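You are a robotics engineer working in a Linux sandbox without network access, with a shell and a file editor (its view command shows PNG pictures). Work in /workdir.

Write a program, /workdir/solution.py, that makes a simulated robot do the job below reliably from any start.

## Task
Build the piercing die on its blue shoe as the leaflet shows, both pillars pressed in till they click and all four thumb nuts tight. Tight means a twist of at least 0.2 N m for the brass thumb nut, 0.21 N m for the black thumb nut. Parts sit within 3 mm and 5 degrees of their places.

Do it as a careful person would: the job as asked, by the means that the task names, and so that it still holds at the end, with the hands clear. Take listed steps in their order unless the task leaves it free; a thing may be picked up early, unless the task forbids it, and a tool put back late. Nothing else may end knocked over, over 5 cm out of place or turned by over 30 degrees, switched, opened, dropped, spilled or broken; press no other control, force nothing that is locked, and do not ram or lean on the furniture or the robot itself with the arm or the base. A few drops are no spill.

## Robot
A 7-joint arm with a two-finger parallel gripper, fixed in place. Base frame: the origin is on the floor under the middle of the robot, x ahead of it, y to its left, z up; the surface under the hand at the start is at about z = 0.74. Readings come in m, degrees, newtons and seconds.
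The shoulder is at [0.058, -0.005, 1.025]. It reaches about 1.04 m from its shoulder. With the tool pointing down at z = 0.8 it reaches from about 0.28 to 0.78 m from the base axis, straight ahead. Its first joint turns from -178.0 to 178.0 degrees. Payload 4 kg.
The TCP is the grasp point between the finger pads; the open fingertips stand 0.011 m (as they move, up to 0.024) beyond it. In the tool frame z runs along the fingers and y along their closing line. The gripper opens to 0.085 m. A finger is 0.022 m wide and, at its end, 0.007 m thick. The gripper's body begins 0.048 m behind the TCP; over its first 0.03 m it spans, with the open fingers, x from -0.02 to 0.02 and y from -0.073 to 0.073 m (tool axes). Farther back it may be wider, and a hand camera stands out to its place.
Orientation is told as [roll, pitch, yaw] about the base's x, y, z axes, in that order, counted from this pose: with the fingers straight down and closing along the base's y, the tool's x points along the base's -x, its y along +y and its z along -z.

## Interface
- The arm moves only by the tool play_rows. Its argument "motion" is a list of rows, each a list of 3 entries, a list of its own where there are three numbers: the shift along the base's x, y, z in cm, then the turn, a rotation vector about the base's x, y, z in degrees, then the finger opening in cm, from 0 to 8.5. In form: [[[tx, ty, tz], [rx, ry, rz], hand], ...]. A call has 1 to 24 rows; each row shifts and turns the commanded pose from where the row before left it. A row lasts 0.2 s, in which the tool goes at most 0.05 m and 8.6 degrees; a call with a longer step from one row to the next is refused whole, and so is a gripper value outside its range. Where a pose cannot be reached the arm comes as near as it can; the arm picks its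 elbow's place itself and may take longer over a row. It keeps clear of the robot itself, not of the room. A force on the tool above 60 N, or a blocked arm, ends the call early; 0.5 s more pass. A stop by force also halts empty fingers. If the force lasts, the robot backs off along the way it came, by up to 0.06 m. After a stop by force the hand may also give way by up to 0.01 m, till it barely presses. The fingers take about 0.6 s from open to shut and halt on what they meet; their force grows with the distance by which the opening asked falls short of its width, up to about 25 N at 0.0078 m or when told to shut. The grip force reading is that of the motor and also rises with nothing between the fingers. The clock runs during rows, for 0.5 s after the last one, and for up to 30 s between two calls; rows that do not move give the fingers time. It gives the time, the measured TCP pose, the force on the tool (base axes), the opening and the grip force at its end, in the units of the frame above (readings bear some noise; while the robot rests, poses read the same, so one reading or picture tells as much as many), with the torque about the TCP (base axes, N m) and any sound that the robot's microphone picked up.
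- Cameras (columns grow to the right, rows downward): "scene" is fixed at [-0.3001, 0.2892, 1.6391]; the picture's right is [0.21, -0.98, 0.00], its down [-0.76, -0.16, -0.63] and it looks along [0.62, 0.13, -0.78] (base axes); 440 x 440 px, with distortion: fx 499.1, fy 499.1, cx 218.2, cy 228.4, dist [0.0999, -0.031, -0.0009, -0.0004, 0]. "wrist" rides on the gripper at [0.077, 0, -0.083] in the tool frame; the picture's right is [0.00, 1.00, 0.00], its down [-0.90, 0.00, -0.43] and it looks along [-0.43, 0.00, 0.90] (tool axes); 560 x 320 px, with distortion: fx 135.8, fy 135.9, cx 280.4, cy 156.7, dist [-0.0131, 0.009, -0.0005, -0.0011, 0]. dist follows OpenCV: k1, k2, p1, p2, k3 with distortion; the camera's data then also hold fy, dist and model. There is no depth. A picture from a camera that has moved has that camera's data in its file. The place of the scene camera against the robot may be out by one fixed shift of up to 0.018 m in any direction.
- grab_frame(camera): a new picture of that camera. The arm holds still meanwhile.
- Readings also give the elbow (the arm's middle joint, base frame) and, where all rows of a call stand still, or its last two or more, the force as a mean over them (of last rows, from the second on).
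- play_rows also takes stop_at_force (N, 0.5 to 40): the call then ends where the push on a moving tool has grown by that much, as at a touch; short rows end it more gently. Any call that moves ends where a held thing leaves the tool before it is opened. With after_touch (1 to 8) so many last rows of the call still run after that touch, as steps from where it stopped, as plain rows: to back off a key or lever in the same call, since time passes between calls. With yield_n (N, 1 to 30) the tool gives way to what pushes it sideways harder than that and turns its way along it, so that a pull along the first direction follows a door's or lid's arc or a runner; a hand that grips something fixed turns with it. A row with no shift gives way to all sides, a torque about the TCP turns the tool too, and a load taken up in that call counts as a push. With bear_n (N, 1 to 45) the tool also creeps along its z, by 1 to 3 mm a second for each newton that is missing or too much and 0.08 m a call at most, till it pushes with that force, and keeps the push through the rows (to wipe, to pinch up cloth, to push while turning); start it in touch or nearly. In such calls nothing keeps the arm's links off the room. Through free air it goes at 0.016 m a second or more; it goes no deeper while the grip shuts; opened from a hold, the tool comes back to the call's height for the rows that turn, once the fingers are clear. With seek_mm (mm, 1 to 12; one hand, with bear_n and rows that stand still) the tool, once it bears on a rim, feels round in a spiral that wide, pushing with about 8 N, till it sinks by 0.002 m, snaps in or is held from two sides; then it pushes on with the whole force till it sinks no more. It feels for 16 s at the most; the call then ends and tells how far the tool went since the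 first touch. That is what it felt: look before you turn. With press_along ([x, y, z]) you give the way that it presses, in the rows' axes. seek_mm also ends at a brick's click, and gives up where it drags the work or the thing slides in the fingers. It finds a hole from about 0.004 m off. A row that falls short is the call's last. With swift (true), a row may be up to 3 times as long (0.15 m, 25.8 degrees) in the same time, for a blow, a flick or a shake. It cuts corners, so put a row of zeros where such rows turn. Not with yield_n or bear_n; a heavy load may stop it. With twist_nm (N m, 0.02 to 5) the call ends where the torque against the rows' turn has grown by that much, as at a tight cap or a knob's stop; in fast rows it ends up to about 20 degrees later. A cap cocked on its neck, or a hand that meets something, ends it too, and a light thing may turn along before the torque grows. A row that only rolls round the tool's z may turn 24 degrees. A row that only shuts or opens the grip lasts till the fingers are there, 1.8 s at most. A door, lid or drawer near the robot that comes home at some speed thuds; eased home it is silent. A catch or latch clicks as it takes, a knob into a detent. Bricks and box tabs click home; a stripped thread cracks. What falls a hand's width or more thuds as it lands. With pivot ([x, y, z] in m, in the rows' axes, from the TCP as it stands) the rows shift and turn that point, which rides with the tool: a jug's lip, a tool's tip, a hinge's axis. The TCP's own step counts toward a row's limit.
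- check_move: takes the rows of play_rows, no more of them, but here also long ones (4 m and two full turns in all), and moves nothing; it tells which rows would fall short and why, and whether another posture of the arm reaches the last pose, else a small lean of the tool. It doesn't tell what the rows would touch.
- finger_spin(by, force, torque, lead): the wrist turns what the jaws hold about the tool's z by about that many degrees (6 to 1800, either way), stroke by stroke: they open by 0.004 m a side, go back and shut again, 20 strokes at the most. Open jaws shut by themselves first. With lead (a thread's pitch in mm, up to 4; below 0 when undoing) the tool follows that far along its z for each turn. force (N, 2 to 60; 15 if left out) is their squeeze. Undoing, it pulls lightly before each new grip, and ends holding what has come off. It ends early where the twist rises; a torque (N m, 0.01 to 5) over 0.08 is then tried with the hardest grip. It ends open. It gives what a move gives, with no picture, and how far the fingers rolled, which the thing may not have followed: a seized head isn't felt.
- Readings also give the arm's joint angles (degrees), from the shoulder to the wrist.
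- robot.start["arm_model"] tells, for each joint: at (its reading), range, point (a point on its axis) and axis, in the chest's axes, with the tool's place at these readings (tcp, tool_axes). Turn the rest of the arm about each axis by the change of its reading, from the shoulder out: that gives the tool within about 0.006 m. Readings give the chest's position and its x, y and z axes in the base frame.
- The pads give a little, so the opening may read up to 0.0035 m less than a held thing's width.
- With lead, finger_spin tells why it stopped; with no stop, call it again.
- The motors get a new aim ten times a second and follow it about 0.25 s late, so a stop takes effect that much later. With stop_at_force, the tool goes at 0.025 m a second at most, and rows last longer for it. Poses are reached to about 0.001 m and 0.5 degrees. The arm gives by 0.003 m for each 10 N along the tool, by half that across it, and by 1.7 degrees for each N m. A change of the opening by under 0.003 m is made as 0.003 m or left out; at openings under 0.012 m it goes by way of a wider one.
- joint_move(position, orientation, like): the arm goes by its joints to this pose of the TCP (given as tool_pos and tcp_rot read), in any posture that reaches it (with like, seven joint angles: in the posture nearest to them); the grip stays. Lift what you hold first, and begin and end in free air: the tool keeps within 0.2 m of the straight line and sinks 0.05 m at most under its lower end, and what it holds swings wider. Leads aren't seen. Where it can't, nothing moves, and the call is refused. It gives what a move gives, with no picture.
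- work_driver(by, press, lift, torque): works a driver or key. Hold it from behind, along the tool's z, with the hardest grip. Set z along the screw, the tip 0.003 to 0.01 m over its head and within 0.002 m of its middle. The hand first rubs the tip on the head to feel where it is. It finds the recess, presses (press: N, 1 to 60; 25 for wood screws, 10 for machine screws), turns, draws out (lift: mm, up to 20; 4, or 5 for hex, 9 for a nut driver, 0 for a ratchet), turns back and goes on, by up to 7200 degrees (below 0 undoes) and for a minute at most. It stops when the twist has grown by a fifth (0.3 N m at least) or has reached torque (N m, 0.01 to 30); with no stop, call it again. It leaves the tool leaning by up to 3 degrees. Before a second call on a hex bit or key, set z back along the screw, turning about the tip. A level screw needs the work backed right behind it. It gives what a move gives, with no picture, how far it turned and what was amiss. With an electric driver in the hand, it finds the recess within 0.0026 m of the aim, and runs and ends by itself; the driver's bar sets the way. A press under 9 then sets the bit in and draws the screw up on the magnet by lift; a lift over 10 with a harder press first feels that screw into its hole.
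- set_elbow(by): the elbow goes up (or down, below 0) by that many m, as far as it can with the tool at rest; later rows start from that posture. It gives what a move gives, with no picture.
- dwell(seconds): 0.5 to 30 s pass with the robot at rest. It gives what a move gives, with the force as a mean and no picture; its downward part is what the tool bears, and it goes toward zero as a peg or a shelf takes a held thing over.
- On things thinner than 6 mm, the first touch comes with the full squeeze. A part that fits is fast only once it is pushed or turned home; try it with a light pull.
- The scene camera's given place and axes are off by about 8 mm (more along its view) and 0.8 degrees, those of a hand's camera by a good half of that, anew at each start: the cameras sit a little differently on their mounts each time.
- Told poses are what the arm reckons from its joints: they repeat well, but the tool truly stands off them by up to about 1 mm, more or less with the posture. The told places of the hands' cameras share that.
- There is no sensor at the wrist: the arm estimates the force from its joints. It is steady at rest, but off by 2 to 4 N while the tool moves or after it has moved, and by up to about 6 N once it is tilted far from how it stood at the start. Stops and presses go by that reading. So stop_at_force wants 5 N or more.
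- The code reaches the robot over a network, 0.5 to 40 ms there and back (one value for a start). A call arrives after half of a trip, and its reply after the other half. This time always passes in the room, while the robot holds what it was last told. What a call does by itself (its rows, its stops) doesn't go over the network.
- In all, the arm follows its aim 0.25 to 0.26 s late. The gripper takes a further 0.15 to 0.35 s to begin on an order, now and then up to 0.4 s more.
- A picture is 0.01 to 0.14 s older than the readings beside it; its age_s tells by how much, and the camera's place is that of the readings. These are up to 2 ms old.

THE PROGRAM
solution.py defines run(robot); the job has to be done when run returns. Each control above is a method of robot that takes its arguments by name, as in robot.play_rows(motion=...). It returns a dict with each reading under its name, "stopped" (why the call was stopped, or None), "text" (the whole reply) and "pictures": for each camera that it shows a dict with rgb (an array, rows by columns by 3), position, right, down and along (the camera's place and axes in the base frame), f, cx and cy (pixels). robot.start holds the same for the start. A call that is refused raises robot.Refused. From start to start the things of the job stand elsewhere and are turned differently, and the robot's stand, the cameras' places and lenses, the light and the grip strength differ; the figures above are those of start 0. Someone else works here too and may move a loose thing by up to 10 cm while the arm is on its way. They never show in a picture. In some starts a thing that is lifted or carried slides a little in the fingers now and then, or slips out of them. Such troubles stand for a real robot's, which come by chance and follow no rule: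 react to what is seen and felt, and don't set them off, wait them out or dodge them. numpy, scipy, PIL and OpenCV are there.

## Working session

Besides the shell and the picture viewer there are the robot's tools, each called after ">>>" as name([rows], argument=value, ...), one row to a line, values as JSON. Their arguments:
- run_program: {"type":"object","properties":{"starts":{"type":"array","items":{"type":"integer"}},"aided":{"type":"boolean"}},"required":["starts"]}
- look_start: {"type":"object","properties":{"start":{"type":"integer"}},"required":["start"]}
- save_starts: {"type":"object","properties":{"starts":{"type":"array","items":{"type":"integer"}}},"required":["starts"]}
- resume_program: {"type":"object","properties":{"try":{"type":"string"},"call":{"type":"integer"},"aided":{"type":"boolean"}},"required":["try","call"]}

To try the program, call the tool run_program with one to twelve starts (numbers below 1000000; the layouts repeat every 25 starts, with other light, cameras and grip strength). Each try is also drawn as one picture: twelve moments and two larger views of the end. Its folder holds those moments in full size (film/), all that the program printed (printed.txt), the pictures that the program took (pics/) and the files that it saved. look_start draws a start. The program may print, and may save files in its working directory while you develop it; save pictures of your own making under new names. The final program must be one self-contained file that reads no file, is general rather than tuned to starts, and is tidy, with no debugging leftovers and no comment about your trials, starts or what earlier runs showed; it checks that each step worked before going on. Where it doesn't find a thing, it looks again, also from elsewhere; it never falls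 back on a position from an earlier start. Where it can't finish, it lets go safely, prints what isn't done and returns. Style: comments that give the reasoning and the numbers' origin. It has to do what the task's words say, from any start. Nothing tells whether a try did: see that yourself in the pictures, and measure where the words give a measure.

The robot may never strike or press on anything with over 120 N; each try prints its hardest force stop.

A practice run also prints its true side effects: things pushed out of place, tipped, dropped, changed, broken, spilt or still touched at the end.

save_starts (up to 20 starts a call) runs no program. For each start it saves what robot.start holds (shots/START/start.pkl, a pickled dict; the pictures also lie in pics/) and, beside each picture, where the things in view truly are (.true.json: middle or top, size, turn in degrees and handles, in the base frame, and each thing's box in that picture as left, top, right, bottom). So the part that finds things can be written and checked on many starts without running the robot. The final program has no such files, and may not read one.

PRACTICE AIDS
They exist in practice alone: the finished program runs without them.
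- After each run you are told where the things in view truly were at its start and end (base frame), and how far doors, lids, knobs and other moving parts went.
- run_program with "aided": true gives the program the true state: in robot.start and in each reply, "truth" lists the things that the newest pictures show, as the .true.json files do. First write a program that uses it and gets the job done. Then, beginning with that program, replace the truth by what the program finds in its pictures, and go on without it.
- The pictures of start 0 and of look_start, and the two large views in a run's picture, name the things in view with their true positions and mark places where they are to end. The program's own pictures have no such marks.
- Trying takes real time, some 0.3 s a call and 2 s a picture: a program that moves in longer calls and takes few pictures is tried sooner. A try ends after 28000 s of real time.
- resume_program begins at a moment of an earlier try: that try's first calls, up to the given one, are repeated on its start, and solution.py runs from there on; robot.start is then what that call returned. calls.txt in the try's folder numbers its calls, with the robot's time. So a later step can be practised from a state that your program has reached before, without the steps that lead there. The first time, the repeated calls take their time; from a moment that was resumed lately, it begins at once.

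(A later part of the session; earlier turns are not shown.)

```bash
cd /workdir; cat dev/src/e_fit.py; cat dev/src/g_world.py
```

```text
# ---------------------------------------------------------------------------------------------
# Fitting shapes to the edges in pictures
# ---------------------------------------------------------------------------------------------

NO_SHIFT = np.zeros((1, 3))


class Edges:
    """The edges of a thing in one view, each paired with the nearest step in colour."""

    def __init__(self, view, thing, radius, others=()):
        self.view = view
        eye = view.camera.p
        points, tangents, visible = thing.shape.outline(thing.pose.inv()(eye)[None])
        points, tangents = points[0, visible[0]], tangents[visible[0]]
        world = thing.pose(points)
        pixels = view.project(world)
        along = view.project(thing.pose(points + 0.1 * MM * tangents)) - pixels
        # An edge that points at the camera has no direction in the picture.
        keep = view.sees(pixels) & (np.linalg.norm(along, axis=1) * view.pixel_size(thing.middle) > 0.03 * MM)
        for other in others:
            if other is not thing and keep.any():
                keep &= ~other.hides(eye, world + unit(eye - world) * MM)
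        self.expected = int(keep.sum())
        points, pixels, normals = points[keep], pixels[keep], unit(along[keep])[:, ::-1] * [1, -1]
        offsets, found = self.steps(view, pixels, normals, radius)
        self.points, self.normals = points[found], normals[found]
        self.pixels = (pixels + offsets[:, None] * normals)[found]

    @staticmethod
    def steps(view, pixels, normals, radius):
        """How far along each normal the colour changes fastest, and whether that is a clear step."""
        if not len(pixels):
            return np.zeros(0), np.zeros(0, bool)
        s = np.arange(-radius - 1, radius + 1.01, 0.25)
        profile = view.sample(pixels[:, None] + s[:, None] * normals[:, None], how=cv2.INTER_CUBIC)
        slope = cv2.GaussianBlur(np.linalg.norm(profile[:, 4:] - profile[:, :-4], axis=2), (5, 1), 1.2)
        s = s[3:-3]
        before, here, after = slope[:, :-2], slope[:, 1:-1], slope[:, 2:]
        peaks = np.where((here >= before) & (here > after), here * np.exp(-0.5 * (s / radius) ** 2), 0)
        best = np.arange(len(pixels)), peaks.argmax(1)
        a, b, c = before[best], here[best], after[best]
        offsets = s[best[1]] + 0.25 * np.clip((a - c) / (2 * (a - 2 * b + c) - 1e-9), -1, 1)
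        # The grain of the wood changes a pixel by up to about 6 % from its neighbour.
        return offsets, (peaks[best] > 0) & (b > 3 + 0.08 * profile.mean((1, 2)))

    def misses(self, pose):
        """In pixels, across the edges."""
        return np.sum((self.view.project(pose(self.points)) - self.pixels) * self.normals, 1)


def evidence(view, thing, shifts, others):
    """For each shift of the thing, sums and counts over its edge points in sight: how well they lie
    on steps in colour that run their way, and how much of its colour is just inside and just
    outside of its outline."""
    eye, own = view.camera.p, thing.pose.inv()(view.camera.p)
    points, tangents, visible = thing.shape.outline(own[None])
    points, tangents = points[0, visible[0]], tangents[visible[0]]
    keep = np.ones(len(points), bool)
    for other in others:
        keep &= ~other.hides(eye, thing.pose(points + unit(own - points) * 2 * MM))
    points, tangents = points[keep], tangents[keep]
    tx, ty = unit(view.project(thing.pose(points + 0.1 * MM * tangents)) - view.project(thing.pose(points))).T
    pixels = view.project(thing.pose(points) + shifts[:, None])
    xx, xy, yy = np.moveaxis(view.sample(pixels, view.slopes), -1, 0)
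    across = np.sqrt(np.maximum((ty * ty - tx * tx) * (xx - yy) - 4 * tx * ty * xy, 0))
    seen = view.sees(pixels)
    sums = [(np.sum(seen * across / (across + 0.1), 1), seen.sum(1))]
    if thing.shape.colour not in view.layers:
        return np.array(sums + [np.zeros_like(sums[0])] * 2)
    aside = unit(np.cross(tangents, own - points)) * 1.5 * view.pixel_size(thing.middle)
    beside = np.stack([points + aside, points - aside])
    covered = thing.shape.blocks(own, own + 3 * (beside - own), 0.0)
    on_outline = covered[0] != covered[1]
    for side in (covered & on_outline, ~covered & on_outline):
        values = view.sample(view.project(thing.pose(beside[side]) + shifts[:, None]), view.layers[thing.shape.colour])
        weights = seen[:, np.nonzero(side)[1]]
        sums.append((np.sum(values * weights, 1), weights.sum(1)))
    return np.array(sums)


def search(things, views, shifts, others=(), ground=None):
    """The best of the things (poses of one shape), each tried with all the shifts, and its score:
    about 0.6 for a thing that is there, under 0.3 for none. With a ground, they rest on it."""
    best = (things[0], -1.0)
    for thing in things if views else ():
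        moves = shifts if ground is None else ground.rest(thing, shifts)
        # What is hidden is worked out once, in the middle of the shifts.
        central = moves[np.linalg.norm(shifts, axis=1).argmin()]
        thing = Thing(thing.shape, thing.pose.shifted(central))
        sums, counts = np.sum([evidence(view, thing, moves - central, others) for view in views], 0).swapaxes(0, 1)
        edge, within, without = sums / (counts + 0.1 * counts.max(1, keepdims=True) + 3)
        scores = 0.7 * edge + 0.3 * (within - without) if counts[1].any() else edge
        if scores.max() > best[1]:
            best = (Thing(thing.shape, thing.pose.shifted(moves[scores.argmax()] - central)), scores.max())
    return best


def lattice(reach, step, heights=(0.0,)):
    """Level shifts within reach."""
    steps = np.arange(-round(reach / step), round(reach / step) + 1) * step
    shifts = box_corners(steps, steps, heights)
    return shifts[np.hypot(shifts[:, 0], shifts[:, 1]) < reach + step / 2]


def solve(misses, slack, start, radius):
    """Robust least squares for a step whose parts are expected to be within slack (0: fixed)."""
    free = slack > 0

    def spread(x):
        step = np.zeros(len(slack))
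        step[free] = x * slack[free]
        return step

    def residuals(x):
        scaled = misses(spread(x)) / (radius / 5)
        return np.r_[np.sign(scaled) * np.sqrt(np.log1p(scaled ** 2)), x]

    return spread(least_squares(residuals, start[free] / slack[free], max_nfev=12).x)


def slack_of(shift_mm, turn_degrees):
    return np.r_[np.broadcast_to(shift_mm, 3) * MM, np.radians(np.broadcast_to(turn_degrees, 3))]


def refine(thing, views, slack, others=(), radii=(3, 2, 1.5), axes=None):
    """Fits the thing's pose to the views; it may move by about slack in the given axes (its own by
    default). Returns the pose and the share of its edges that lie within 0.7 px of a step."""
    axes = axes or Pose(thing.middle, thing.pose.R)
    carried = axes.inv() @ thing.pose
    step, pose = np.zeros(6), thing.pose
    for radius in radii:
        edges = [Edges(view, Thing(thing.shape, pose), radius, [o for o in others if o is not thing])
                 for view in views]
        step = solve(lambda x: np.concatenate([e.misses(axes.nudged(x) @ carried) for e in edges]),
                     slack, step, radius)
        pose = axes.nudged(step) @ carried
    close = sum(np.sum(np.abs(e.misses(pose)) < 0.7) for e in edges)
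    return pose, close / max(sum(e.expected for e in edges), 8)


def calibrate(shoe, views):
    """Fits the shoe's place (its height is known) and the hand camera's mount together, and
    returns the mount. The mount turns with the hand and the shoe does not, so views from
    several sides tell the two apart."""
    def misses(x):
        shoe.pose = start.nudged(x[:6])
        for view in views:
            view.remount(x[6:])
        return np.concatenate([e.misses(shoe.pose) for e in edges])

    slack = np.r_[slack_of((20, 20, 0), (0, 0, 10)), slack_of(5, 1), 1, 1, 1]
    start, step = shoe.pose, np.r_[np.zeros(6), views[0].mount]
    # Until the mount is known, the shoe seems to be somewhere else in each view.
    seeming = [search([shoe], [view], lattice(0.024, 0.002, np.arange(-4, 5) * 0.003))[0] for view in views]
    edges = [Edges(view, Thing(SHOE, refine(guess, [view], slack_of(4, 1))[0]), 1.5)
             for view, guess in zip(views, seeming)]
    for radius in (30, 8, 3, 1.5, 1.5):
        step = solve(misses, slack, step, radius)
        misses(step)
        if radius <= 3:
            edges = [Edges(view, shoe, 1.5) for view in views]
    return step[6:]
# ---------------------------------------------------------------------------------------------
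# The workplace, and the room that the hand needs in it
# ---------------------------------------------------------------------------------------------


def block_between(x, y, z):
    return np.array([np.mean(x), np.mean(y), np.ptp(x) / 2, np.ptp(y) / 2, 0.0, *z])


@functools.lru_cache(maxsize=None)
def hand_skin(width_mm):
    """Points on the hand (tool frame) at an opening, and the room to keep round each: little at
    the pads, whose place is known well, and more where the shape is only sketched."""
    pieces = [(block_between(x, side * np.array(y), z), spacing, room) for side in (1, -1)
              for (x, y, z), spacing, room in zip(finger_boxes(width_mm * MM), (4, 4, 5, 7, 7, 7, 10), (1, 1, 1.5, 2, 2, 2, 3))]
    pieces += [(rod(40, -135, -78), 12, 5), (rod(47, -360, -135), 20, 8),  # gripper's base, wrist
               (box(32, 60, -140, -78, x=-46), 10, 5),  # the box on the base's back
               (box(66, 36, -135, -74, x=70), 10, 5), (box(40, 94, -165, -125, x=60), 14, 6)]  # the cameras
    skins = [skin_points(solid, spacing * MM) for solid, spacing, _ in pieces]
    return np.vstack(skins), np.repeat([room * MM for _, _, room in pieces], [len(skin) for skin in skins])


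def gap(points, room, things, enough):
    """The least distance between the points and the things, less the room; at most enough."""
    least = enough
    for thing in things:
        near = np.sum((points - thing.middle) ** 2, 1) < (thing.shape.radius + enough + 0.008) ** 2
        if near.any():
            least = min(least, (thing.distance(points[near]) - room[near]).min())
    return least


def hand_at(tool, width, load=None):
    """Points on the hand and on its load (a thing in the tool's frame), and the room round each."""
    points, room = hand_skin(round(width / MM))
    if load is not None:
        points, room = np.vstack([points, load.pose(load.shape.skin)]), np.r_[room, 0 * load.shape.skin[:, 0]]
    return tool(points), room


def hand_gap(tool, width, things, enough, load=None):
    return gap(*hand_at(tool, width, load), things, enough)


def lowest(tool, width, load=None):
    return hand_at(tool, width, load)[0][:, 2].min()


class World:
    """What is known of the things on the table."""

    def __init__(self, shoe):
        self.shoe = shoe
        self.table = Thing(TABLE, shoe.pose.raised(-SHOE_RISE))
        self.board = self.rack = self.leaflet = self.ground = self.grid = None
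        self.built, self.loose = [], []
        self.maybe = []  # what may stand at a seat, till that is known
        self.phantoms = []  # things that seemed to be there until they were seen from close by
        self.margin = 0.07  # how far off the board parts are looked for

    def standing(self):
        return [thing for thing in (self.shoe, self.rack, self.leaflet) if thing] + self.built + self.loose

    def near(self, point, but=None):
        return [thing for thing in self.standing() if thing is not but and thing.distance(point) < 0.1]

    def obstacles(self, but=None):
        return [thing for thing in [self.table, self.board] + self.standing() + self.maybe if thing and thing is not but]

    @contextlib.contextmanager
    def minding(self, thing):
        """Keeps the hand off a thing that may be there."""
        self.maybe.append(thing)
        try:
            yield
        finally:
            self.maybe.remove(thing)

    def map_ground(self):
        self.grid = self.grid or Grid(self.board.pose, BOARD.high[:2] + 0.2, 0.002)
        self.ground = Ground(self.board.pose, self.table.pose.p[2], [self.board, self.shoe, self.rack] + self.built)

    def route(self, start, end, widths, load=None):
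        """The poses up, and those across and down again, for a hand with any of the widths. The way
        across is as low as leaves 15 mm round the hand and its load, but over the tallest loose
        part (55 mm), wherever that has been put."""
        things, step = self.obstacles(), 0.025 if load else 0.04
        floor = self.shoe.pose.p[2] + 0.043
        lows = [pose.p[2] + max(floor - lowest(pose, min(widths), load), 0) for pose in (start, end)]
        best = (-np.inf, None, None)
        for z in np.arange(min(lows), max(lows) + 0.22, 0.015):
            first = drawn_in(start.at_height(max(z, lows[0])))
            across = within_reach(first, sweep(first, drawn_in(end.at_height(max(z, lows[1]))), step), step)
            room = min(hand_gap(pose, width, things, 0.015, load) for width in widths
                       for a, b in zip([first] + across, across) for pose in line(a, b, 0.02))
            best = max(best, (room, first, across), key=lambda entry: entry[0])
            if room >= 0.015:
                break
        _, first, across = best
        up = within_reach(start, line(start, start.at_height(first.p[2]), step), step)
        down = within_reach(across[-1], line(end.at_height(across[-1].p[2]), end, step), step)
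        # A row of rest keeps the arm, which follows 0.25 s late, from cutting a corner.
        return up + up[-1:], across + across[-1:] * bool(down) + down

    def free_spots(self, but=None):
        """Places on the board with 5 cm of room all round, those in easy reach and near but first."""
        spots = self.board.pose(box_corners(np.arange(-0.36, 0.37, 0.02), np.arange(-0.14, 0.15, 0.02), [0]))
        room = np.min([thing.distance(spots + 0.01 * UP) for thing in self.standing() if thing is not but], 0)
        out = np.hypot(*(spots - SHOULDER)[:, :2].T)
        cost = 3 * np.maximum(np.abs(out - 0.48) - 0.07, 0) - 4 * np.minimum(room, 0.08)
        if but is not None:
            cost += 0.3 * np.linalg.norm(spots - but.middle, axis=1)
        chosen = []
        for i in np.argsort(cost):
            if room[i] > 0.035 and all(np.linalg.norm(spots[i] - other) > 0.07 for other in chosen):
                chosen.append(spots[i])
        return chosen[:4]
```

```bash
cd /workdir; cat dev/src/f_find.py
```

```text
# ---------------------------------------------------------------------------------------------
# Finding things
# ---------------------------------------------------------------------------------------------

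TABLE_TOP = 0.74  # about; the touch on the shoe tells it exactly
SHOE_RISE = 0.034  # of the shoe's top over the table: a 12 mm board and the 22 mm shoe


def spot_shoe(view, grid, count=1):
    """The best places for a blue slab of the shoe's size on something that is not blue, with
    scores up to 1.3. Which way round it lies is left open."""
    def paint(x, y):
        slab, near, far = (inside(x, y, 0.25, 0.11, margin) for margin in (0, 0.008, 0.03))
        return (mean_over(inside(x, y, 0.24, 0.08)) + 0.3 * mean_over(slab)
                - 0.3 * mean_over(near & ~slab) - 1.5 * mean_over(far & ~near))
    blue, seen = grid.warp(view, ramp(blueness(view.rgb), -0.04, 0.04), TABLE_TOP + SHOE_RISE)
    return best_matches(grid, TABLE_TOP + SHOE_RISE, blue * seen, paint, 0.18, np.arange(0, 180, 4), count)


def fit_shoe(view, rough):
    """The shoe in a view from above, or None. The yellow stripe tells its front from its back."""
    tries = [Thing(SHOE, rough @ level((0, 0, 0), yaw + flip)) for yaw in np.arange(-6, 7, 1.5) for flip in (0, 180)]
    shoe, _ = search(tries, [view], lattice(0.024, 0.002, (-0.006, 0, 0.006)))
    shoe.pose, share = refine(shoe, [view], slack_of((5, 5, 5), (0, 0, 3)))
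    front, back = (np.median(blueness(view.sample(view.project(shoe.pose(box_corners(
        np.linspace(-0.1, 0.1, 21), [y], [0])))))) for y in (-0.0483, 0.0483))
    return shoe if share > 0.6 and front < -0.1 and back > 0 else None


def tint_of_wood(shoe, views):
    """The tint of the board, from a band round the shoe."""
    grid = Grid(shoe.pose, (0.17, 0.09), 0.003)
    band = ~inside(*np.moveaxis(grid.local, -1, 0), 0.25, 0.11, 0.01)
    return np.median([grid.fuse(views, [view.tint[..., i] for view in views], shoe.pose.p[2] - 0.022)[band]
                      for i in range(3)], 1)


class Ground:
    """A map of the heights that things can rest on."""

    def __init__(self, frame, table_top, things):
        self.grid = Grid(frame, (0.7, 0.5), MM)
        self.heights = np.full(self.grid.local.shape[:2], table_top, np.float32)
        solids = [(thing.pose.p[2] + solid[6], thing, solid) for thing in things for solid in thing.shape.solids]
        for top, thing, solid in sorted(solids, key=lambda entry: entry[0]):
            cells = self.cells(thing.pose(rim_of(solid, 0))).astype(np.int32)
            cv2.fillConvexPoly(self.heights, cv2.convexHull(cells), float(top))

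    def cells(self, points):
        local = (points - self.grid.frame.p) @ self.grid.frame.R[:, :2]
        return np.clip(np.round((local + self.grid.half) / MM), 0, np.array(self.heights.shape[::-1]) - 1).astype(int)

    def under(self, points):
        cells = self.cells(points)
        return self.heights[cells[..., 1], cells[..., 0]]

    def bears(self, thing):
        """Whether an upright thing is well supported: a round one has no step near it, and a plate
        has the ground close under the middle half of its length."""
        shape = thing.shape
        foot = rim_of(shape.solids[0], 0) * (1.25 if shape.round else 0.5)
        return np.abs(self.under(thing.pose(foot)) - thing.pose.p[2]).max() < 2 * MM

    def rest(self, thing, shifts):
        """The shifts with the rise or fall that puts the thing on the ground."""
        points = thing.pose(thing.shape.corners) + shifts[:, None]
        return shifts + (self.under(points) - points[..., 2]).max(1)[:, None] * UP


def best_views(views, point, count):
    """The nearest views that show the point."""
    showing = [view for view in views if view.sees(view.project(point))]
    return sorted(showing, key=lambda view: np.linalg.norm(view.camera.p - point))[:count]


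def find_board(shoe, views):
    """The board's rim is a step from its own tint to that of the table. The shoe lies square on it."""
    def paint(x, y):
        inner, board, outer = (inside(x, y, *BOARD.size[:2], margin) for margin in (-0.02, 0, 0.015))
        return mean_over(board & ~inner) - mean_over(outer & ~board)
    z, grid = shoe.pose.p[2] - 0.022, Grid(shoe.pose, (0.55, 0.33), 0.003)
    wood = grid.fuse(views, [view.layers["board"] * (1 - view.layers["red"]) for view in views], z)
    rough, _ = best_matches(grid, z, wood, paint, 0.42, [0])[0]
    board, _ = search([Thing(BOARD, rough)], views, lattice(0.012, 0.002), [shoe])
    return Thing(BOARD, refine(board, views, slack_of((3, 3, 0), (0, 0, 1)), [shoe])[0])


def find_leaflet(shoe, views):
    """The leaflet's foot is a long straight step from bare table to pale paper behind the shoe.
    If none shows, the hand keeps off all of the space behind the shoe."""
    def paint(x, y):
        return mean_over(inside(x, y - 0.007, 0.43, 0.014)) - mean_over(inside(x, y + 0.007, 0.43, 0.014))
    z, grid = shoe.pose.p[2] - SHOE_RISE, Grid(shoe.pose @ level((0, 0.21, 0)), (0.36, 0.11), 0.003)
    paper = grid.fuse(views, [view.layers["grey"] + view.layers["blue"] for view in views], z)
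    foot, score = best_matches(grid, z, paper, paint, 0.23, np.arange(-20, 21))[0]
    if score < 0.4:
        foot = (shoe.pose @ level((0, 0.15, 0))).at_height(z)
    return Thing(LEAFLET, foot @ Pose(R=turn([1, 0, 0], -30)))


def alike_in_colour(a, b):
    return a.colour == b.colour or {a.colour, b.colour} <= {"grey", "black", "steel"}


def disc(radius, grid):
    return cv2.getStructuringElement(cv2.MORPH_ELLIPSE, (2 * int(radius / grid.cell) + 1,) * 2)


def searched(world, views):
    """A map of where parts are looked for: on the board, and round it as far as the table is bare.
    Cloths make patches that are wider than any part, or that go on out of sight."""
    grid, (x, y) = world.grid, np.moveaxis(world.grid.local, -1, 0)
    bare = [1 - sum(view.layers[colour] for colour in ("grey", "blue", "red", "brass"))
            * view.clear_of([world.leaflet, Thing(FLOOR, world.board.pose)]) for view in views]
    foreign = np.uint8(grid.fuse(views, bare, world.board.pose.p[2]) < 0.6)
    cloths = cv2.dilate(cv2.morphologyEx(foreign, cv2.MORPH_OPEN, disc(0.035, grid)), disc(0.02, grid))
    on_table = y > BOARD.low[1] - 0.012
    return (inside(x, y, *BOARD.size[:2], 0.025) | inside(x, y, *BOARD.size[:2], world.margin) & (cloths == 0)) & on_table


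def patches(shape, views, known=()):
    """The shape's colour in each view. Known things of that colour and the leaflet are blanked out.
    So are, for grey, the others' steel studs, and their edges, where paint and wood blur into grey."""
    alike = [thing for thing in known if alike_in_colour(thing.shape, shape) or thing.shape is LEAFLET]
    return [view.layers[shape.colour] * view.clear_of(alike, known if alike_in_colour(shape, PIN) else ()) for view in views]


def spot(shape, layer, grid, z, count, lying=False):
    """Places where a patch of the shape's size stands out from its surroundings on the map."""
    _, _, hx, hy, radius, _, _ = shape.solids[0]
    length, width = (shape.size[2], 2 * radius) if lying else (2 * (hx + radius), 2 * (hy + radius))
    circular = shape.round and not lying

    def paint(x, y):
        body, near, far = (np.hypot(x, y) < radius + margin if circular else inside(x, y, length, width, margin)
                           for margin in (0, 0.003, 0.011))
        return mean_over(body) - 0.7 * mean_over(far & ~near)
    matches = best_matches(grid, z, layer, paint, np.hypot(length, width) / 2 + 0.015,
                           [0] if circular else np.arange(0, 180, 4), count)
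    return [pose for pose, score in matches if score > 0.2]


def find_rack(board, shoe, views):
    """The rack is of darker wood than the board. The parts in it tell which way round it stands."""
    grid, z = Grid(board.pose, (0.42, 0.2), 0.002), board.pose.p[2] + RACK.size[2]
    slab = Shape("slab", "rack", RACK.solids, spacing=6)
    for rough in spot(slab, grid.fuse(views, patches(slab, views), z), grid, z, 3):
        near = best_views(views, rough.p, 3)
        found, score = search([Thing(slab, rough @ level((0, 0, 0), yaw)) for yaw in np.arange(-4.5, 5, 1.5)],
                              near, lattice(0.014, 0.002), [shoe])
        if score > 0.25:
            pose, _ = refine(found, near, slack_of((3, 3, 0), (0, 0, 2)), [shoe])
            return max((Thing(RACK, pose @ level((0, 0, 0), yaw)) for yaw in (0, 180)),
                       key=lambda rack: sum(score for _, score in in_the_rack(rack, views)))
    raise Trouble("the rack is not to be seen")


def placed(part, centre, R):
    """The part turned by R, with the middle of its body at centre."""
    return Thing(part, Pose(centre - R @ part.centre, R))


def leanings(tilts, step):
    """Rotations that lean the z axis by each of the tilts, in directions about step degrees apart."""
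    return [turn(bearing(way), tilt) for tilt in tilts
            for way in np.linspace(0, 360, max(1, round(360 * np.sin(np.radians(tilt)) / step)), endpoint=False)]


def stances(part, rough, tipped):
    """The ways a part may lie at a rough place: flat on its foot or, if tipped, any other way too."""
    if not part.round:
        # A plate can hang over the board's 12 mm edge by an end or by a side.
        leans = [(0, 0), (0, -9), (0, -5), (0, 5), (0, 9), (-18, 0), (18, 0)] if tipped else [(0, 0)]
        turns = [rough.R @ turn(UP, yaw) @ turn([0, 1, 0], pitch) @ turn([1, 0, 0], roll)
                 for yaw in np.arange(-4.5, 5, 1.5) for roll, pitch in leans]
    elif not tipped:
        turns = [np.eye(3)]
    elif not part.long:
        turns = leanings(np.arange(0, 91 if part.reversible else 181, 15), 18)
    else:
        # A long part lies along the patch, flat or with one end on a step. The turns move its ends by 3 mm.
        step = np.degrees(0.003 / part.radius)
        turns = [np.eye(3)] + [rough.R @ turn(UP, yaw + flip) @ turn([0, 1, 0], tilt) for yaw in np.arange(-3, 4) * step
                               for flip in (0, 180) for tilt in range(50, 91 if part.reversible else 131, 10)]
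    return [placed(part, rough.p, R) for R in turns]


def overlap(a, b):
    """Whether two things would have to share more than the 2 mm by which a fit can be out."""
    if np.linalg.norm(a.middle - b.middle) > a.shape.radius + b.shape.radius:
        return False
    small, large = sorted((a, b), key=lambda thing: thing.shape.radius)
    return large.distance(np.vstack([small.pose(small.shape.skin), small.middle])).min() < -2 * MM


def top_shows(thing, views):
    """The share of a rod's top face that shows its colour. The flanks of steel only mirror the wood."""
    part = thing.shape
    face = thing.pose(rim_of(part.solids[0] * [1, 1, 1, 1, 0.7 if part is BUTTON else 0.5, 1, 1], part.top))
    shares = [view.sample(view.project(face), view.layers[part.colour if part.stands else "grey"]).mean() for view in views]
    return np.mean(shares) if shares else 0.0


def in_the_rack(rack, views):
    """The parts that may stand in the rack's holes, with scores."""
    things = [Thing(part, rack.pose @ level(np.array(place) * MM)) for part, place in RACK_PLACES]
    return [(thing, top_shows(thing, best_views(views, thing.middle, 2))) for thing in things]


def on_the_ground(part, count, tipped, world, views, area, doubtful):
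    """Things in the area that may be this part, with scores. A round one that has been dropped can
    also have come to lie on the rack or the shoe, about 26 mm up, or on the topmost plate."""
    known = [*world.standing(), *world.phantoms, *doubtful, Thing(STRIPE, world.shoe.pose)]
    # Plates and nuts can overhang the table's edge; the faint steel shafts would drown in the floor.
    known += [Thing(FLOOR, world.board.pose)] * (part.colour == "steel")
    grid, floor, images = world.grid, world.board.pose.p[2], patches(part, views, known)
    levels = [(floor + (0.2 * part.width if tipped else 0.8 * part.top), area, count + 3)]
    tops = [thing.pose.p[2] + thing.shape.top for thing in world.built if not thing.shape.round]
    for top in [floor + 0.026] + tops[-1:] if tipped and part.round else ():
        raised = np.uint8(np.abs(world.ground.under(grid.points(floor)) - top) < 0.01)
        levels.append((top + 0.2 * part.width, cv2.dilate(raised, disc(0.03, grid)), 2))
    for z, within, most in levels:
        for rough in spot(part, grid.fuse(views, images, z) * within, grid, z, most, tipped and part.long):
            near = best_views(views, rough.p, 2 if tipped else 3)
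            shifts = lattice(0.016 if part.long else 0.008 if part.round else 0.012, MM if part.round and not tipped else 2 * MM)
            yield search(stances(part, rough, tipped), near, shifts, world.near(rough.p), world.ground)


def least_score(part):
    """What a close look at a part that is there gives at least. The steel shafts get nothing for colour."""
    return 0.4 if part.stands else 0.28


def find_parts(wanted, world, views):
    """Looks for the wanted parts (a list, with repeats). Those that clearly stand in their usual
    way join the world's loose things; other likely ones are returned, the likeliest first. Plates
    go first, so that their holes are not taken for nuts."""
    wanted, doubtful, area = list(wanted), [], searched(world, views)

    def sift(found, margin, accepted):
        for thing, score in sorted(found, key=lambda entry: -entry[1]):
            if DEBUG > 1: print(margin, thing.shape.name, round(score, 2), (world.shoe.pose.inv()(thing.middle) * 1000).round(), round(thing.pose.tilt))
            taken = world.loose + world.built + world.phantoms + doubtful
            if score > least_score(thing.shape) + margin and thing.shape in wanted and not any(overlap(thing, other) for other in taken):
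                accepted.append(thing)
                if accepted is world.loose:
                    wanted.remove(thing.shape)

    def all_of(kind, tipped):
        return [found for part in dict.fromkeys(wanted) if part.round == kind and (tipped or part.stands)
                for found in on_the_ground(part, wanted.count(part), tipped, world, views, area, doubtful)]

    sift(in_the_rack(world.rack, views), 0.12, world.loose)
    for kind in (False, True):
        sift([found for found in all_of(kind, False) if world.ground.bears(found[0])], 0.07 if kind else 0.02, world.loose)
        sift(all_of(kind, True), -0.07, doubtful)
    return doubtful


def identify(parts, rough, world, views):
    """Which of the parts lies at about the rough thing's place, and how, from close views, with
    its score. A small tilt on level ground is an error of the fit, and is taken out."""
    def merit(entry):
        return entry[1] - 0.1 * any(overlap(entry[0], other) for other in around)
    around, fits = world.near(rough.middle, but=rough), []
    place = level(rough.pose(rough.shape.centre), heading(rough.pose.axis) if rough.shape.round else rough.pose.yaw)
    for part in parts:
        shifts = lattice(0.012 if part.size.max() > 0.03 else 0.006, 2 * MM)
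        found = [search([guess], views, shifts, around, world.ground) for guess in stances(part, place, True)]
        for thing, _ in sorted(found, key=merit)[-5:]:
            thing.pose, _ = refine(thing, views, slack_of(2, (8, 8, 0) if part.round else 4), around)
            fits.append(search([thing], views, NO_SHIFT, around))
    thing, score = max(fits, key=merit)
    if thing.shape.reversible and thing.pose.tilt > 90:
        thing.pose = frames_of(thing)[1]
    upright = placed(thing.shape, thing.pose(thing.shape.centre), swing(thing.pose.axis, UP) @ thing.pose.R)
    rise = world.ground.rest(upright, NO_SHIFT)[0]
    if thing.pose.tilt < (10 if thing.shape.round else 2) and abs(rise[2]) < 2 * MM:
        upright.pose = upright.pose.shifted(rise)
        thing.pose, _ = refine(upright, views, slack_of((2, 2, 0), (0, 0, 0 if thing.shape.round else 2)), around)
    return thing, score


def seen_again(thing, world, view):
    """The thing's pose in a new view, or None if it is no longer at about its place."""
    part, around = thing.shape, world.near(thing.middle, but=thing)
    if not part.stands and thing.pose.tilt < 1:
        there = top_shows(thing, [view]) > 0.3
        return refine(thing, [view], slack_of((0.7, 0.7, 0), 0), around, radii=(2, 1.5))[0] if there else None
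    spins = [0] if part.round else np.arange(-3, 4, 1.5)
    tries = [Thing(part, thing.pose @ level((0, 0, 0), yaw)) for yaw in spins]
    found, score = search(tries, [view], lattice(0.008, MM), around)
    if DEBUG: print('again', part.name, round(score, 2), ((found.middle - thing.middle) * 1000).round(1))
    if score < 0.4:
        # A tipped thing may show little from here; the three views that it was found in then count.
        return thing.pose if thing.pose.tilt > 1 and score > least_score(part) - 0.1 else None
    return refine(found, [view], slack_of((2, 2, 0), (0, 0, 0 if part.round else 2)), around, (2, 1.5), level(found.middle))[0]
```

```bash
cd /workdir; cat dev/src/h_plan.py dev/src/i_scout.py
```

```text
# ---------------------------------------------------------------------------------------------
# Choosing grasps and views. Each choice has a cost; 1 is about as bad as a lean of 30 degrees.
# ---------------------------------------------------------------------------------------------

MOST_LEAN = 62.0  # beyond this the gripper's base meets the board before the fingers do
HOVER = 0.06  # this far over a grasp, the fingers clear the tallest loose part (55 mm)


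class Seat:
    """A part's place on the shoe, and the height over it at which the part begins to go in."""

    def __init__(self, part, place, height, entry):
        self.part, self.entry = part, entry * MM
        self.local = level(np.r_[place, height] * MM)


@dataclasses.dataclass
class Stop:
    """A pose of the tool at which the fingers open or shut, and how wide they are when open."""
    cost: float
    tool: Pose = None
    opening: float = 0.0
    hold: Pose = None  # the tool in the part's frame


@functools.lru_cache(maxsize=None)
def holds_of(part):
    """The ways to take a part as (cost, tool pose in the part's frame), cheapest first. The fingers
    close along the part's y; turns about its z are tried later."""
    tip, holds = fingertip(part.width), []
    if part.round:
        # The middle of the pinch lies `down` from the top, `back` from the fingertips and `aside`
        # from the middle of the 22 mm wide pads.
        half = part.depth / 2
        pinches = [(0.0, half, half)]
        if part is PILLAR:
            pinches.append((0.6, 0.058, 5 * MM))  # at its centre of gravity
        else:
            pinches += [(cost, half, back) for cost, back in ((0.6, 6 * MM), (1.0, 3.5 * MM)) if back < half - 0.4 * MM]
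        for (cost, down, back), aside, lean in itertools.product(pinches, (0, 4, -4, 7, -7), range(-170, 181, 10)):
            holds.append((cost + abs(aside) / 7 + abs(lean) / 30, tool_pose(UP * (part.top - down), 0, lean)
                          @ Pose((-aside * MM, 0, back - tip))))
    else:
        for along, less, lean in itertools.product(range(-56, 57, 7), (0, 3 * MM), range(-30, 31, 10)):
            # A leaning pad dips its corner, so it grips that much higher.
            z = part.top - part.depth + less + 0.011 * abs(np.sin(np.radians(lean)))
            hold = tool_pose((along * MM, 0, z), 0, lean) @ Pose((0, 0, -tip))
            holds.append((2 * droop(part, hold) + 200 * less + abs(lean) / 10, hold))
    return sorted(holds, key=lambda entry: entry[0])


def pinch(part, hold):
    """How far from its middle a plate is held."""
    return hold((0, 0, fingertip(part.width)))[0]


def droop(part, hold):
    """The twist that a plate's weight puts on the pads, as a share of what they safely bear:
    0.15 N m, which is the 0.55 kg die block taken 28 mm from its middle."""
    volume = np.prod(part.solids[0, 2:4]) * part.top
    return 0.0 if part.round else abs(pinch(part, hold)) * volume / (0.028 * 0.064 * 0.022 * 0.016)


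def touch_points(part):
    """Places on a part's top with room for the shut fingertips: a plate has one towards each end,
    20 mm from its stud."""
    xs = [0] if part.round else (-0.07, 0.07) if part is HOLDER else (-0.03, 0.03)
    return np.array([[x, 0, part.high[2] if part.round else part.top] for x in xs])


def spins_of(part):
    return [level((0, 0, 0), yaw) for yaw in range(0, 360, 15 if part.round else 180)]


def best_stop(options, part, others, limit, rise, target=None):
    """The cheapest of the options (cost, tool pose, hold) that costs less than limit. The arm must
    reach it, and rise above it, and the fingers need room both open and shut. They open widely
    round a target, which they have to find, and only a little to let go."""
    ranked = []
    for cost, tool, hold in options:
        lean = angle_between(tool.axis, -UP)
        if lean <= MOST_LEAN and cost + lean / 60 < limit:
            ranked.append((cost + lean / 60 + max(strain(tool), strain(tool.raised(rise))), tool, hold))
    best = Stop(limit)
    for cost, tool, hold in sorted(ranked, key=lambda entry: entry[0]):
        if cost >= best.cost:
            break
        if hand_gap(tool, part.width, others, MM) < 0:
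            continue
        for more, extra in ((0.014, 0.0), (0.007, 0.8)) if target else ((0.008, 0.0), (0.005, 0.5)):
            opening = part.width + more
            if hand_gap(tool, opening, others + [target] * bool(target), MM) >= 0:
                # Room at the sides counts; heights are known better, so they are let off 3 mm.
                room = hand_gap(tool.raised(3 * MM), opening, others, 4 * MM)
                total = cost + extra + 2 * (1 - room / (4 * MM))
                if total < best.cost:
                    best = Stop(total, tool, opening, hold)
    return best if best.tool else None


def frames_of(thing):
    """The thing's pose with its y axis level, if it is round; both ways up, if its ends are alike."""
    part, pose = thing.shape, thing.pose
    if not part.round:
        return [pose]
    frames = [pose] + [pose @ Pose(UP * part.top, turn([0, 1, 0], 180))] * part.reversible
    return [Pose(frame.p, turn(UP, heading(frame.axis)) @ turn([0, 1, 0], frame.tilt)) for frame in frames]


def plan_carry(thing, world, ends, rise, shunned=()):
    """The cheapest pair of stops to take the thing and to leave it, or None. ends(hold) gives the
    options for leaving it. Grasps close to the shunned ones, which have failed, cost more."""
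    part, others = thing.shape, world.obstacles(but=thing)
    best, limit = None, 14.0
    for cost, hold in holds_of(part):
        if cost >= limit:
            break
        if droop(part, hold) > 1:
            continue
        picks = [(frame @ spin @ hold) for frame in frames_of(thing) for spin in spins_of(part)]
        options = [(sum(tool.angle_to(other) < 20 for other in shunned), tool, hold) for tool in picks]
        pick = best_stop(options, part, others, limit - cost, HOVER, thing)
        put = pick and best_stop(ends(hold), part, others, limit - cost - pick.cost, rise)
        if put:
            best, limit = (pick, put), cost + pick.cost + put.cost
    return best


def at_seat(seat, world):
    """The options for leaving a part at its seat. A nut is screwed on, so its axis must be the
    tool's. The other round parts slide home by themselves, so they can be let go early; a die
    button has to be, as it ends flush with the block. A plate that is held near an end cocks."""
    part, pose = seat.part, world.shoe.pose @ seat.local
    if part in TIGHT:
        early = [seat.entry - 2 * MM]
    else:
        rises = (9.5, 11.5) if part is BUTTON else (0.5, 2, 4, 8, 16, 32) if part.round else (0,)
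        early = [rise * MM for rise in rises if part is BUTTON or rise * MM < 0.6 * seat.entry]

    def ends(hold):
        if part in TIGHT and (angle_between(hold.axis, -UP) > 1 or abs(hold.p[0]) > MM):
            return []
        if not part.round and abs(pinch(part, hold)) > 0.025:
            return []
        stops = [(rise, pose.raised(rise) @ spin @ hold) for rise in early for spin in spins_of(part)]
        # A nut's first stroke should be long, so it starts with the wrist wound back.
        return [(np.sqrt(100 * (rise - early[0])) + (part in TIGHT) * (WRIST_RANGE - wrist_angle(tool)) / 100, tool, hold)
                for rise, tool in stops]
    return ends


def set_aside(thing, world):
    """The options for leaving a thing on a free spot of the board, to take it anew from there. It
    rights itself from a little over half the tilt at which it would topple. Failing that, it is
    laid down across the arm's reach, where the hand can lean either way."""
    part, spots = thing.shape, world.free_spots(but=thing)
    safe = 0.55 * np.degrees(np.arctan2(part.solids[-1, 4], part.middle[2]))
    tilts = [(0.0, 0.0), (0.8, safe / 2), (1.6, safe)][:3 if part.round else 1] if part.stands else []
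    tilts += [(6.0 * part.stands, 90)] * part.round

    def ends(hold):
        options = []
        for (cost, t), (rank, spot), yaw in itertools.product(tilts, enumerate(spots), range(0, 360, 30)):
            across = heading(spot - SHOULDER) + 90
            if t == 90 and yaw % 180:
                continue
            pose = Pose(spot, turn(UP, across + yaw) @ turn([0, 1, 0], np.copysign(t, hold.axis[0])))
            pose = pose.raised(spot[2] - pose(part.corners)[:, 2].min())
            if part.round or all(gap(pose(part.corners), 0 * part.corners[:, 0], [other], 0.02) >= 0.02
                                 for other in world.standing() if other is not thing):
                options.append((cost + 0.2 * rank, pose @ hold, hold))
        return options
    return ends


def plan_drag(thing, world):
    """Stops to slide a plate, taken by an end, to where the fingers have room at its middle."""
    part, others = thing.shape, world.obstacles(but=thing)
    standing, rim = [other for other in world.standing() if other is not thing], thing.pose(part.corners)
    options = [(cost, thing.pose @ spin @ hold, hold) for cost, hold in holds_of(part) for spin in spins_of(part)]
    pick = best_stop(options, part, others, np.inf, HOVER, thing)
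    if pick is None:
        return None
    slides = []
    for shift in (bearing(way) * far for way in range(0, 360, 20) for far in (0.015, 0.03)):
        gaps = [gap(rim + t * shift, 0 * rim[:, 0], standing, 0.025) for t in (0, 0.3, 0.6, 1)]
        if np.all(np.diff(gaps) > -0.3 * MM) and world.board.distance(thing.middle + shift - UP * part.middle[2]) < MM:
            slides.append((10 * np.linalg.norm(shift) + 200 * (0.025 - gaps[-1]), pick.tool.shifted(shift), pick.hold))
    put = best_stop(slides, part, others, np.inf, 0.04)
    return put and (pick, put)


def viewpoints(point, height, things, yaws, floor, aheads=(CAMERA_AT[0],)):
    """Tool poses, cheapest first, that put the point `height` in front of the camera and `ahead`
    to the camera's side of the tool's axis, with all of the hand above floor. The first yaw is the
    preferred one."""
    ranked = []
    for (i, yaw), pitch, ahead in itertools.product(enumerate(yaws), (0, 15, -15, 30, -30), aheads):
        tool = tool_pose(point, yaw, pitch) @ Pose((-ahead, 0, -height - CAMERA_AT[2]))
        tool = tool.raised(max(floor - lowest(tool, FULL_OPEN), 0))
        ranked.append((strain(tool) + 0.1 * i + abs(pitch) / 30, tool))
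    for cost, tool in sorted(ranked, key=lambda entry: entry[0]):
        if cost < np.inf and hand_gap(tool, FULL_OPEN, things, 0.02) > 0.015:
            yield tool


def about(yaw):
    return yaw + np.array([0, 15, -15, 30, -30, 60, -60])


def views_round(thing, world):
    """Three close poses that see the thing, unhidden, from directions as different as can be."""
    def merit(tool):
        """Up to 60 degrees apart is good; each cm of distance costs 3 degrees."""
        sight = tool(CAMERA_AT) - point
        return (min([60] + [angle_between(sight, other(CAMERA_AT) - point) for other in chosen])
                - 300 * np.linalg.norm(sight) - 10 * strain(tool) - 0.2 * angle_between(tool.axis, -UP))
    point, chosen = thing.middle, []
    hiding = [other for other in world.near(point, but=thing) if other.distance(point) > 4 * MM]
    tools = [tool for tool in viewpoints(point, 0.15, world.obstacles(), range(0, 360, 30),
                                         world.board.pose.p[2] + 0.035, (0.02, 0.077, 0.13))
             if not any(other.hides(tool(CAMERA_AT), point[None], 3 * MM)[0] for other in hiding)]
    for _ in range(3 if tools else 0):
        chosen.append(max(tools, key=merit))
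    return sorted(chosen, key=wrist_angle)
# ---------------------------------------------------------------------------------------------
# Looking round
# ---------------------------------------------------------------------------------------------

# Eight views from 0.26 m cover the board; x and y in the shoe's frame.
SURVEY = np.array([(110, 120), (330, 120), (330, -125), (110, -125),
                   (-110, -125), (-330, -125), (-330, 120), (-110, 120)]) * MM


class Scout:
    """Takes the hand round the workplace, and keeps the world up to date."""

    def __init__(self, robot):
        self.robot, self.arm = robot, Arm(robot)
        self.mount, self.wood, self.world = np.zeros(9), None, None
        self.load = None  # the part in the fingers, as a thing in the tool's frame

    def look(self):
        picture = self.robot.grab_frame(camera="wrist")["pictures"]["wrist"]
        view = View(picture, self.arm.pose, self.arm.width, self.mount)
        return view if self.wood is None else view.colours(self.wood)

    def travel(self, tool, opening):
        """Empty fingers only go to the opening once they are up, clear of what they were at."""
        arm = self.arm
        opening = arm.opening if opening is None else opening
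        change = opening != arm.opening
        up, onward = self.world.route(arm.aim, tool, [arm.width, opening] if change else [arm.width], self.load)
        if change:
            arm.follow(up)
            up, arm.opening = [], opening
            if opening == 0:
                arm.grip(0.0)
        arm.follow(up + onward)

    def go(self, tool, opening=None):
        """Travels to the pose. If the arm gets to a joint's end, it tries again from a fresh posture."""
        try:
            self.travel(tool, opening)
        except Trouble:
            if self.arm.stopped != OUT_OF_REACH:
                raise
            if DEBUG: print('   go again')
            self.rest()
            self.travel(tool, opening)

    def rest(self):
        """Takes the hand straight up, and to an easy pose in front of the shoe, over everything."""
        arm, z = self.arm, TABLE_TOP + 0.31
        arm.play(within_reach(arm.aim, line(arm.aim, arm.aim.at_height(max(z, arm.aim.p[2])), 0.03), 0.03))
        way = heading(self.world.shoe.pose.p if self.world else arm.aim.p)
        arm.jump(tool_pose(0.4 * bearing(way) + z * UP, way + 180))

    def look_from(self, tools):
        """A view from the first of the poses, or from as near as the arm gets, as a list that is
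        empty if there is no pose."""
        for tool in tools:
            try:
                self.go(tool, FULL_OPEN)
            except Trouble:
                if self.arm.stopped != OUT_OF_REACH:
                    raise
            return [self.look()]
        return []

    def find_shoe(self):
        """Looks down on the likeliest blue slabs in the scene camera's picture, then all round the
        base. From 0.34 m the fingers stay above everything on the table, the leaflet too."""
        scene = View(self.robot.grab_frame(camera="scene")["pictures"]["scene"])
        places = [rough.p for rough, _ in spot_shoe(scene, Grid(level((0.35, 0, 0)), (0.6, 0.85), 0.005), 3)]
        places += [0.55 * bearing(way) + UP * (TABLE_TOP + SHOE_RISE) for way in (0, 30, 60, 90, -30, -60, -90)]
        for place in places:
            for tool in itertools.islice(viewpoints(place, 0.34, [], about(heading(place) + 180), TABLE_TOP + 0.28), 1):
                self.arm.jump(tool)
                view = self.look()
                for rough, _ in spot_shoe(view, Grid(level(place), (0.3, 0.3), 0.003), 2):
                    shoe = fit_shoe(view, rough)
                    if shoe:
                        return shoe
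        raise Trouble("the shoe is not to be seen")

    def touch(self, top, yaws):
        """Touches down on the point with the shut fingertips, and returns the height that they find."""
        tools = [tool_pose(top + UP * fingertip(0), yaw) for yaw in yaws]
        others = [thing for thing in self.world.obstacles() if thing.distance(top) > 3 * MM]
        tool = min(tools, key=lambda tool: strain(tool) - 200 * hand_gap(tool.raised(3 * MM), 0, others, 5 * MM))
        self.go(tool.raised(0.025), 0.0)
        self.arm.feel(tool.p[2] - 0.025, step=3 * MM)
        return self.arm.pose.p[2] - fingertip(0)

    def sweep_board(self, again=0):
        """Views that cover the board. A further round looks from between the places of the last,
        with the hand turned. The fingers stay 3 cm over the pillars in the rack."""
        shoe, views = self.world.shoe.pose, []
        for place in SURVEY * (1, 1.25, 0.6)[again]:
            views += self.look_from(viewpoints(shoe(np.r_[place, -0.022]), 0.26, self.world.obstacles(),
                                               about(shoe.yaw - 90 + (0, 70, -70)[again]), shoe.p[2] + 0.143))
        return views

    def learn_the_workplace(self):
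        shoe = self.find_shoe()
        shoe.pose = shoe.pose.at_height(TABLE_TOP + SHOE_RISE)
        self.world = world = World(shoe)
        outward = heading(shoe.pose.p - SHOULDER) + 180
        close = [view for yaw in (-120, -40, 40, 120) for view in self.look_from(
            viewpoints(shoe.pose.p, 0.17, [], about(outward + yaw), shoe.pose.p[2] + 0.06))]
        # The front of the shoe's middle is bare, and the fingers pass between the studs.
        shoe.pose = shoe.pose.at_height(self.touch(shoe.pose((0, -0.02, 0)), shoe.pose.yaw + np.array([0, 180])))
        world.table.pose = shoe.pose.raised(-SHOE_RISE)
        self.wood = tint_of_wood(shoe, close)
        world.leaflet = find_leaflet(shoe, [view.colours(self.wood) for view in close])
        views = self.sweep_board()
        self.mount = calibrate(shoe, close + views)
        self.wood = tint_of_wood(shoe, views)
        for view in close + views:
            view.colours(self.wood)
        world.leaflet, world.board = find_leaflet(shoe, close), find_board(shoe, views)
        world.rack = find_rack(world.board, shoe, views)
        world.map_ground()
        self.sort_out(views)

    def follow_shoe(self, views):
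        """The shoe lies loose on the board, so a mishap may have shifted it, with all that is on it."""
        world, shoe = self.world, self.world.shoe
        tries = [Thing(SHOE, shoe.pose @ level((0, 0, 0), yaw)) for yaw in np.arange(-6, 7, 1.5)]
        found, score = search(tries, views, lattice(0.03, 0.002), world.built)
        pose, _ = refine(found, views, slack_of((2, 2, 0), (0, 0, 1)), world.built)
        if DEBUG: print('shoe', ((pose.p - shoe.pose.p) * 1000).round(1), round(wrap(pose.yaw - shoe.pose.yaw), 1), round(score, 2))
        if score > 0.35 and np.linalg.norm(pose(SHOE.corners) - shoe.pose(SHOE.corners), axis=1).max() > 2 * MM:
            shift = pose @ shoe.pose.inv()
            for thing in [shoe] + world.built:
                thing.pose = shift @ thing.pose
            world.map_ground()

    def missing(self):
        known = [thing.shape for thing in self.world.built + self.world.loose]
        return [part for part, places, _, _ in STEPS for _ in places[known.count(part):]]

    def study(self, rough):
        """Looks closely, from three sides, at what may be a missing part. Notes and returns it."""
        world = self.world
        parts = [part for part in dict.fromkeys(self.missing())
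                 if alike_in_colour(part, rough.shape) and part.round == rough.shape.round]
        if not parts or any(overlap(rough, other) for other in world.loose):
            return None
        views = [view for tool in views_round(rough, world) for view in self.look_from([tool])]
        thing, score = identify(parts, rough, world, views) if views else (None, 0.0)
        if DEBUG: print('study', rough.shape.name, '->', thing and (thing.shape.name, round(score, 2), (world.shoe.pose.inv()(thing.middle) * 1000).round(1), round(thing.pose.tilt, 1), round(heading(thing.pose.axis) - world.shoe.pose.yaw)))
        if score < least_score(rough.shape):
            world.phantoms.append(rough)
            return None
        world.loose.append(thing)
        return thing

    def sort_out(self, views):
        """Drops the loose things that the views no longer show, and looks for the missing ones."""
        world = self.world
        for thing in list(world.loose):
            near = best_views(views, thing.middle, 2)
            in_rack = not thing.shape.stands and thing.pose.tilt < 1
            if (top_shows(thing, near) if in_rack else
                    search([thing], near, lattice(0.002, MM), world.near(thing.middle, but=thing))[1]) < 0.38:
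                world.loose.remove(thing)
        known, doubtful = list(world.loose), find_parts(self.missing(), world, views)
        # A nut that has been dropped may lie hub up, which does not show from afar.
        nuts = [thing for thing in world.loose if thing.shape in TIGHT and thing not in known and world.built]
        world.loose = [thing for thing in world.loose if thing not in nuts]
        for rough in nuts + doubtful:
            self.study(rough)

    def look_for(self, part):
        """Searches the board, then more widely and from elsewhere, till one such part is known."""
        self.world.phantoms = []
        for again in range(3):
            self.world.margin = 0.2 if again else 0.07
            self.sort_out(self.sweep_board(again))
            if any(thing.shape is part for thing in self.world.loose):
                return
        raise Lost(f"no {part.name} is to be seen")
```

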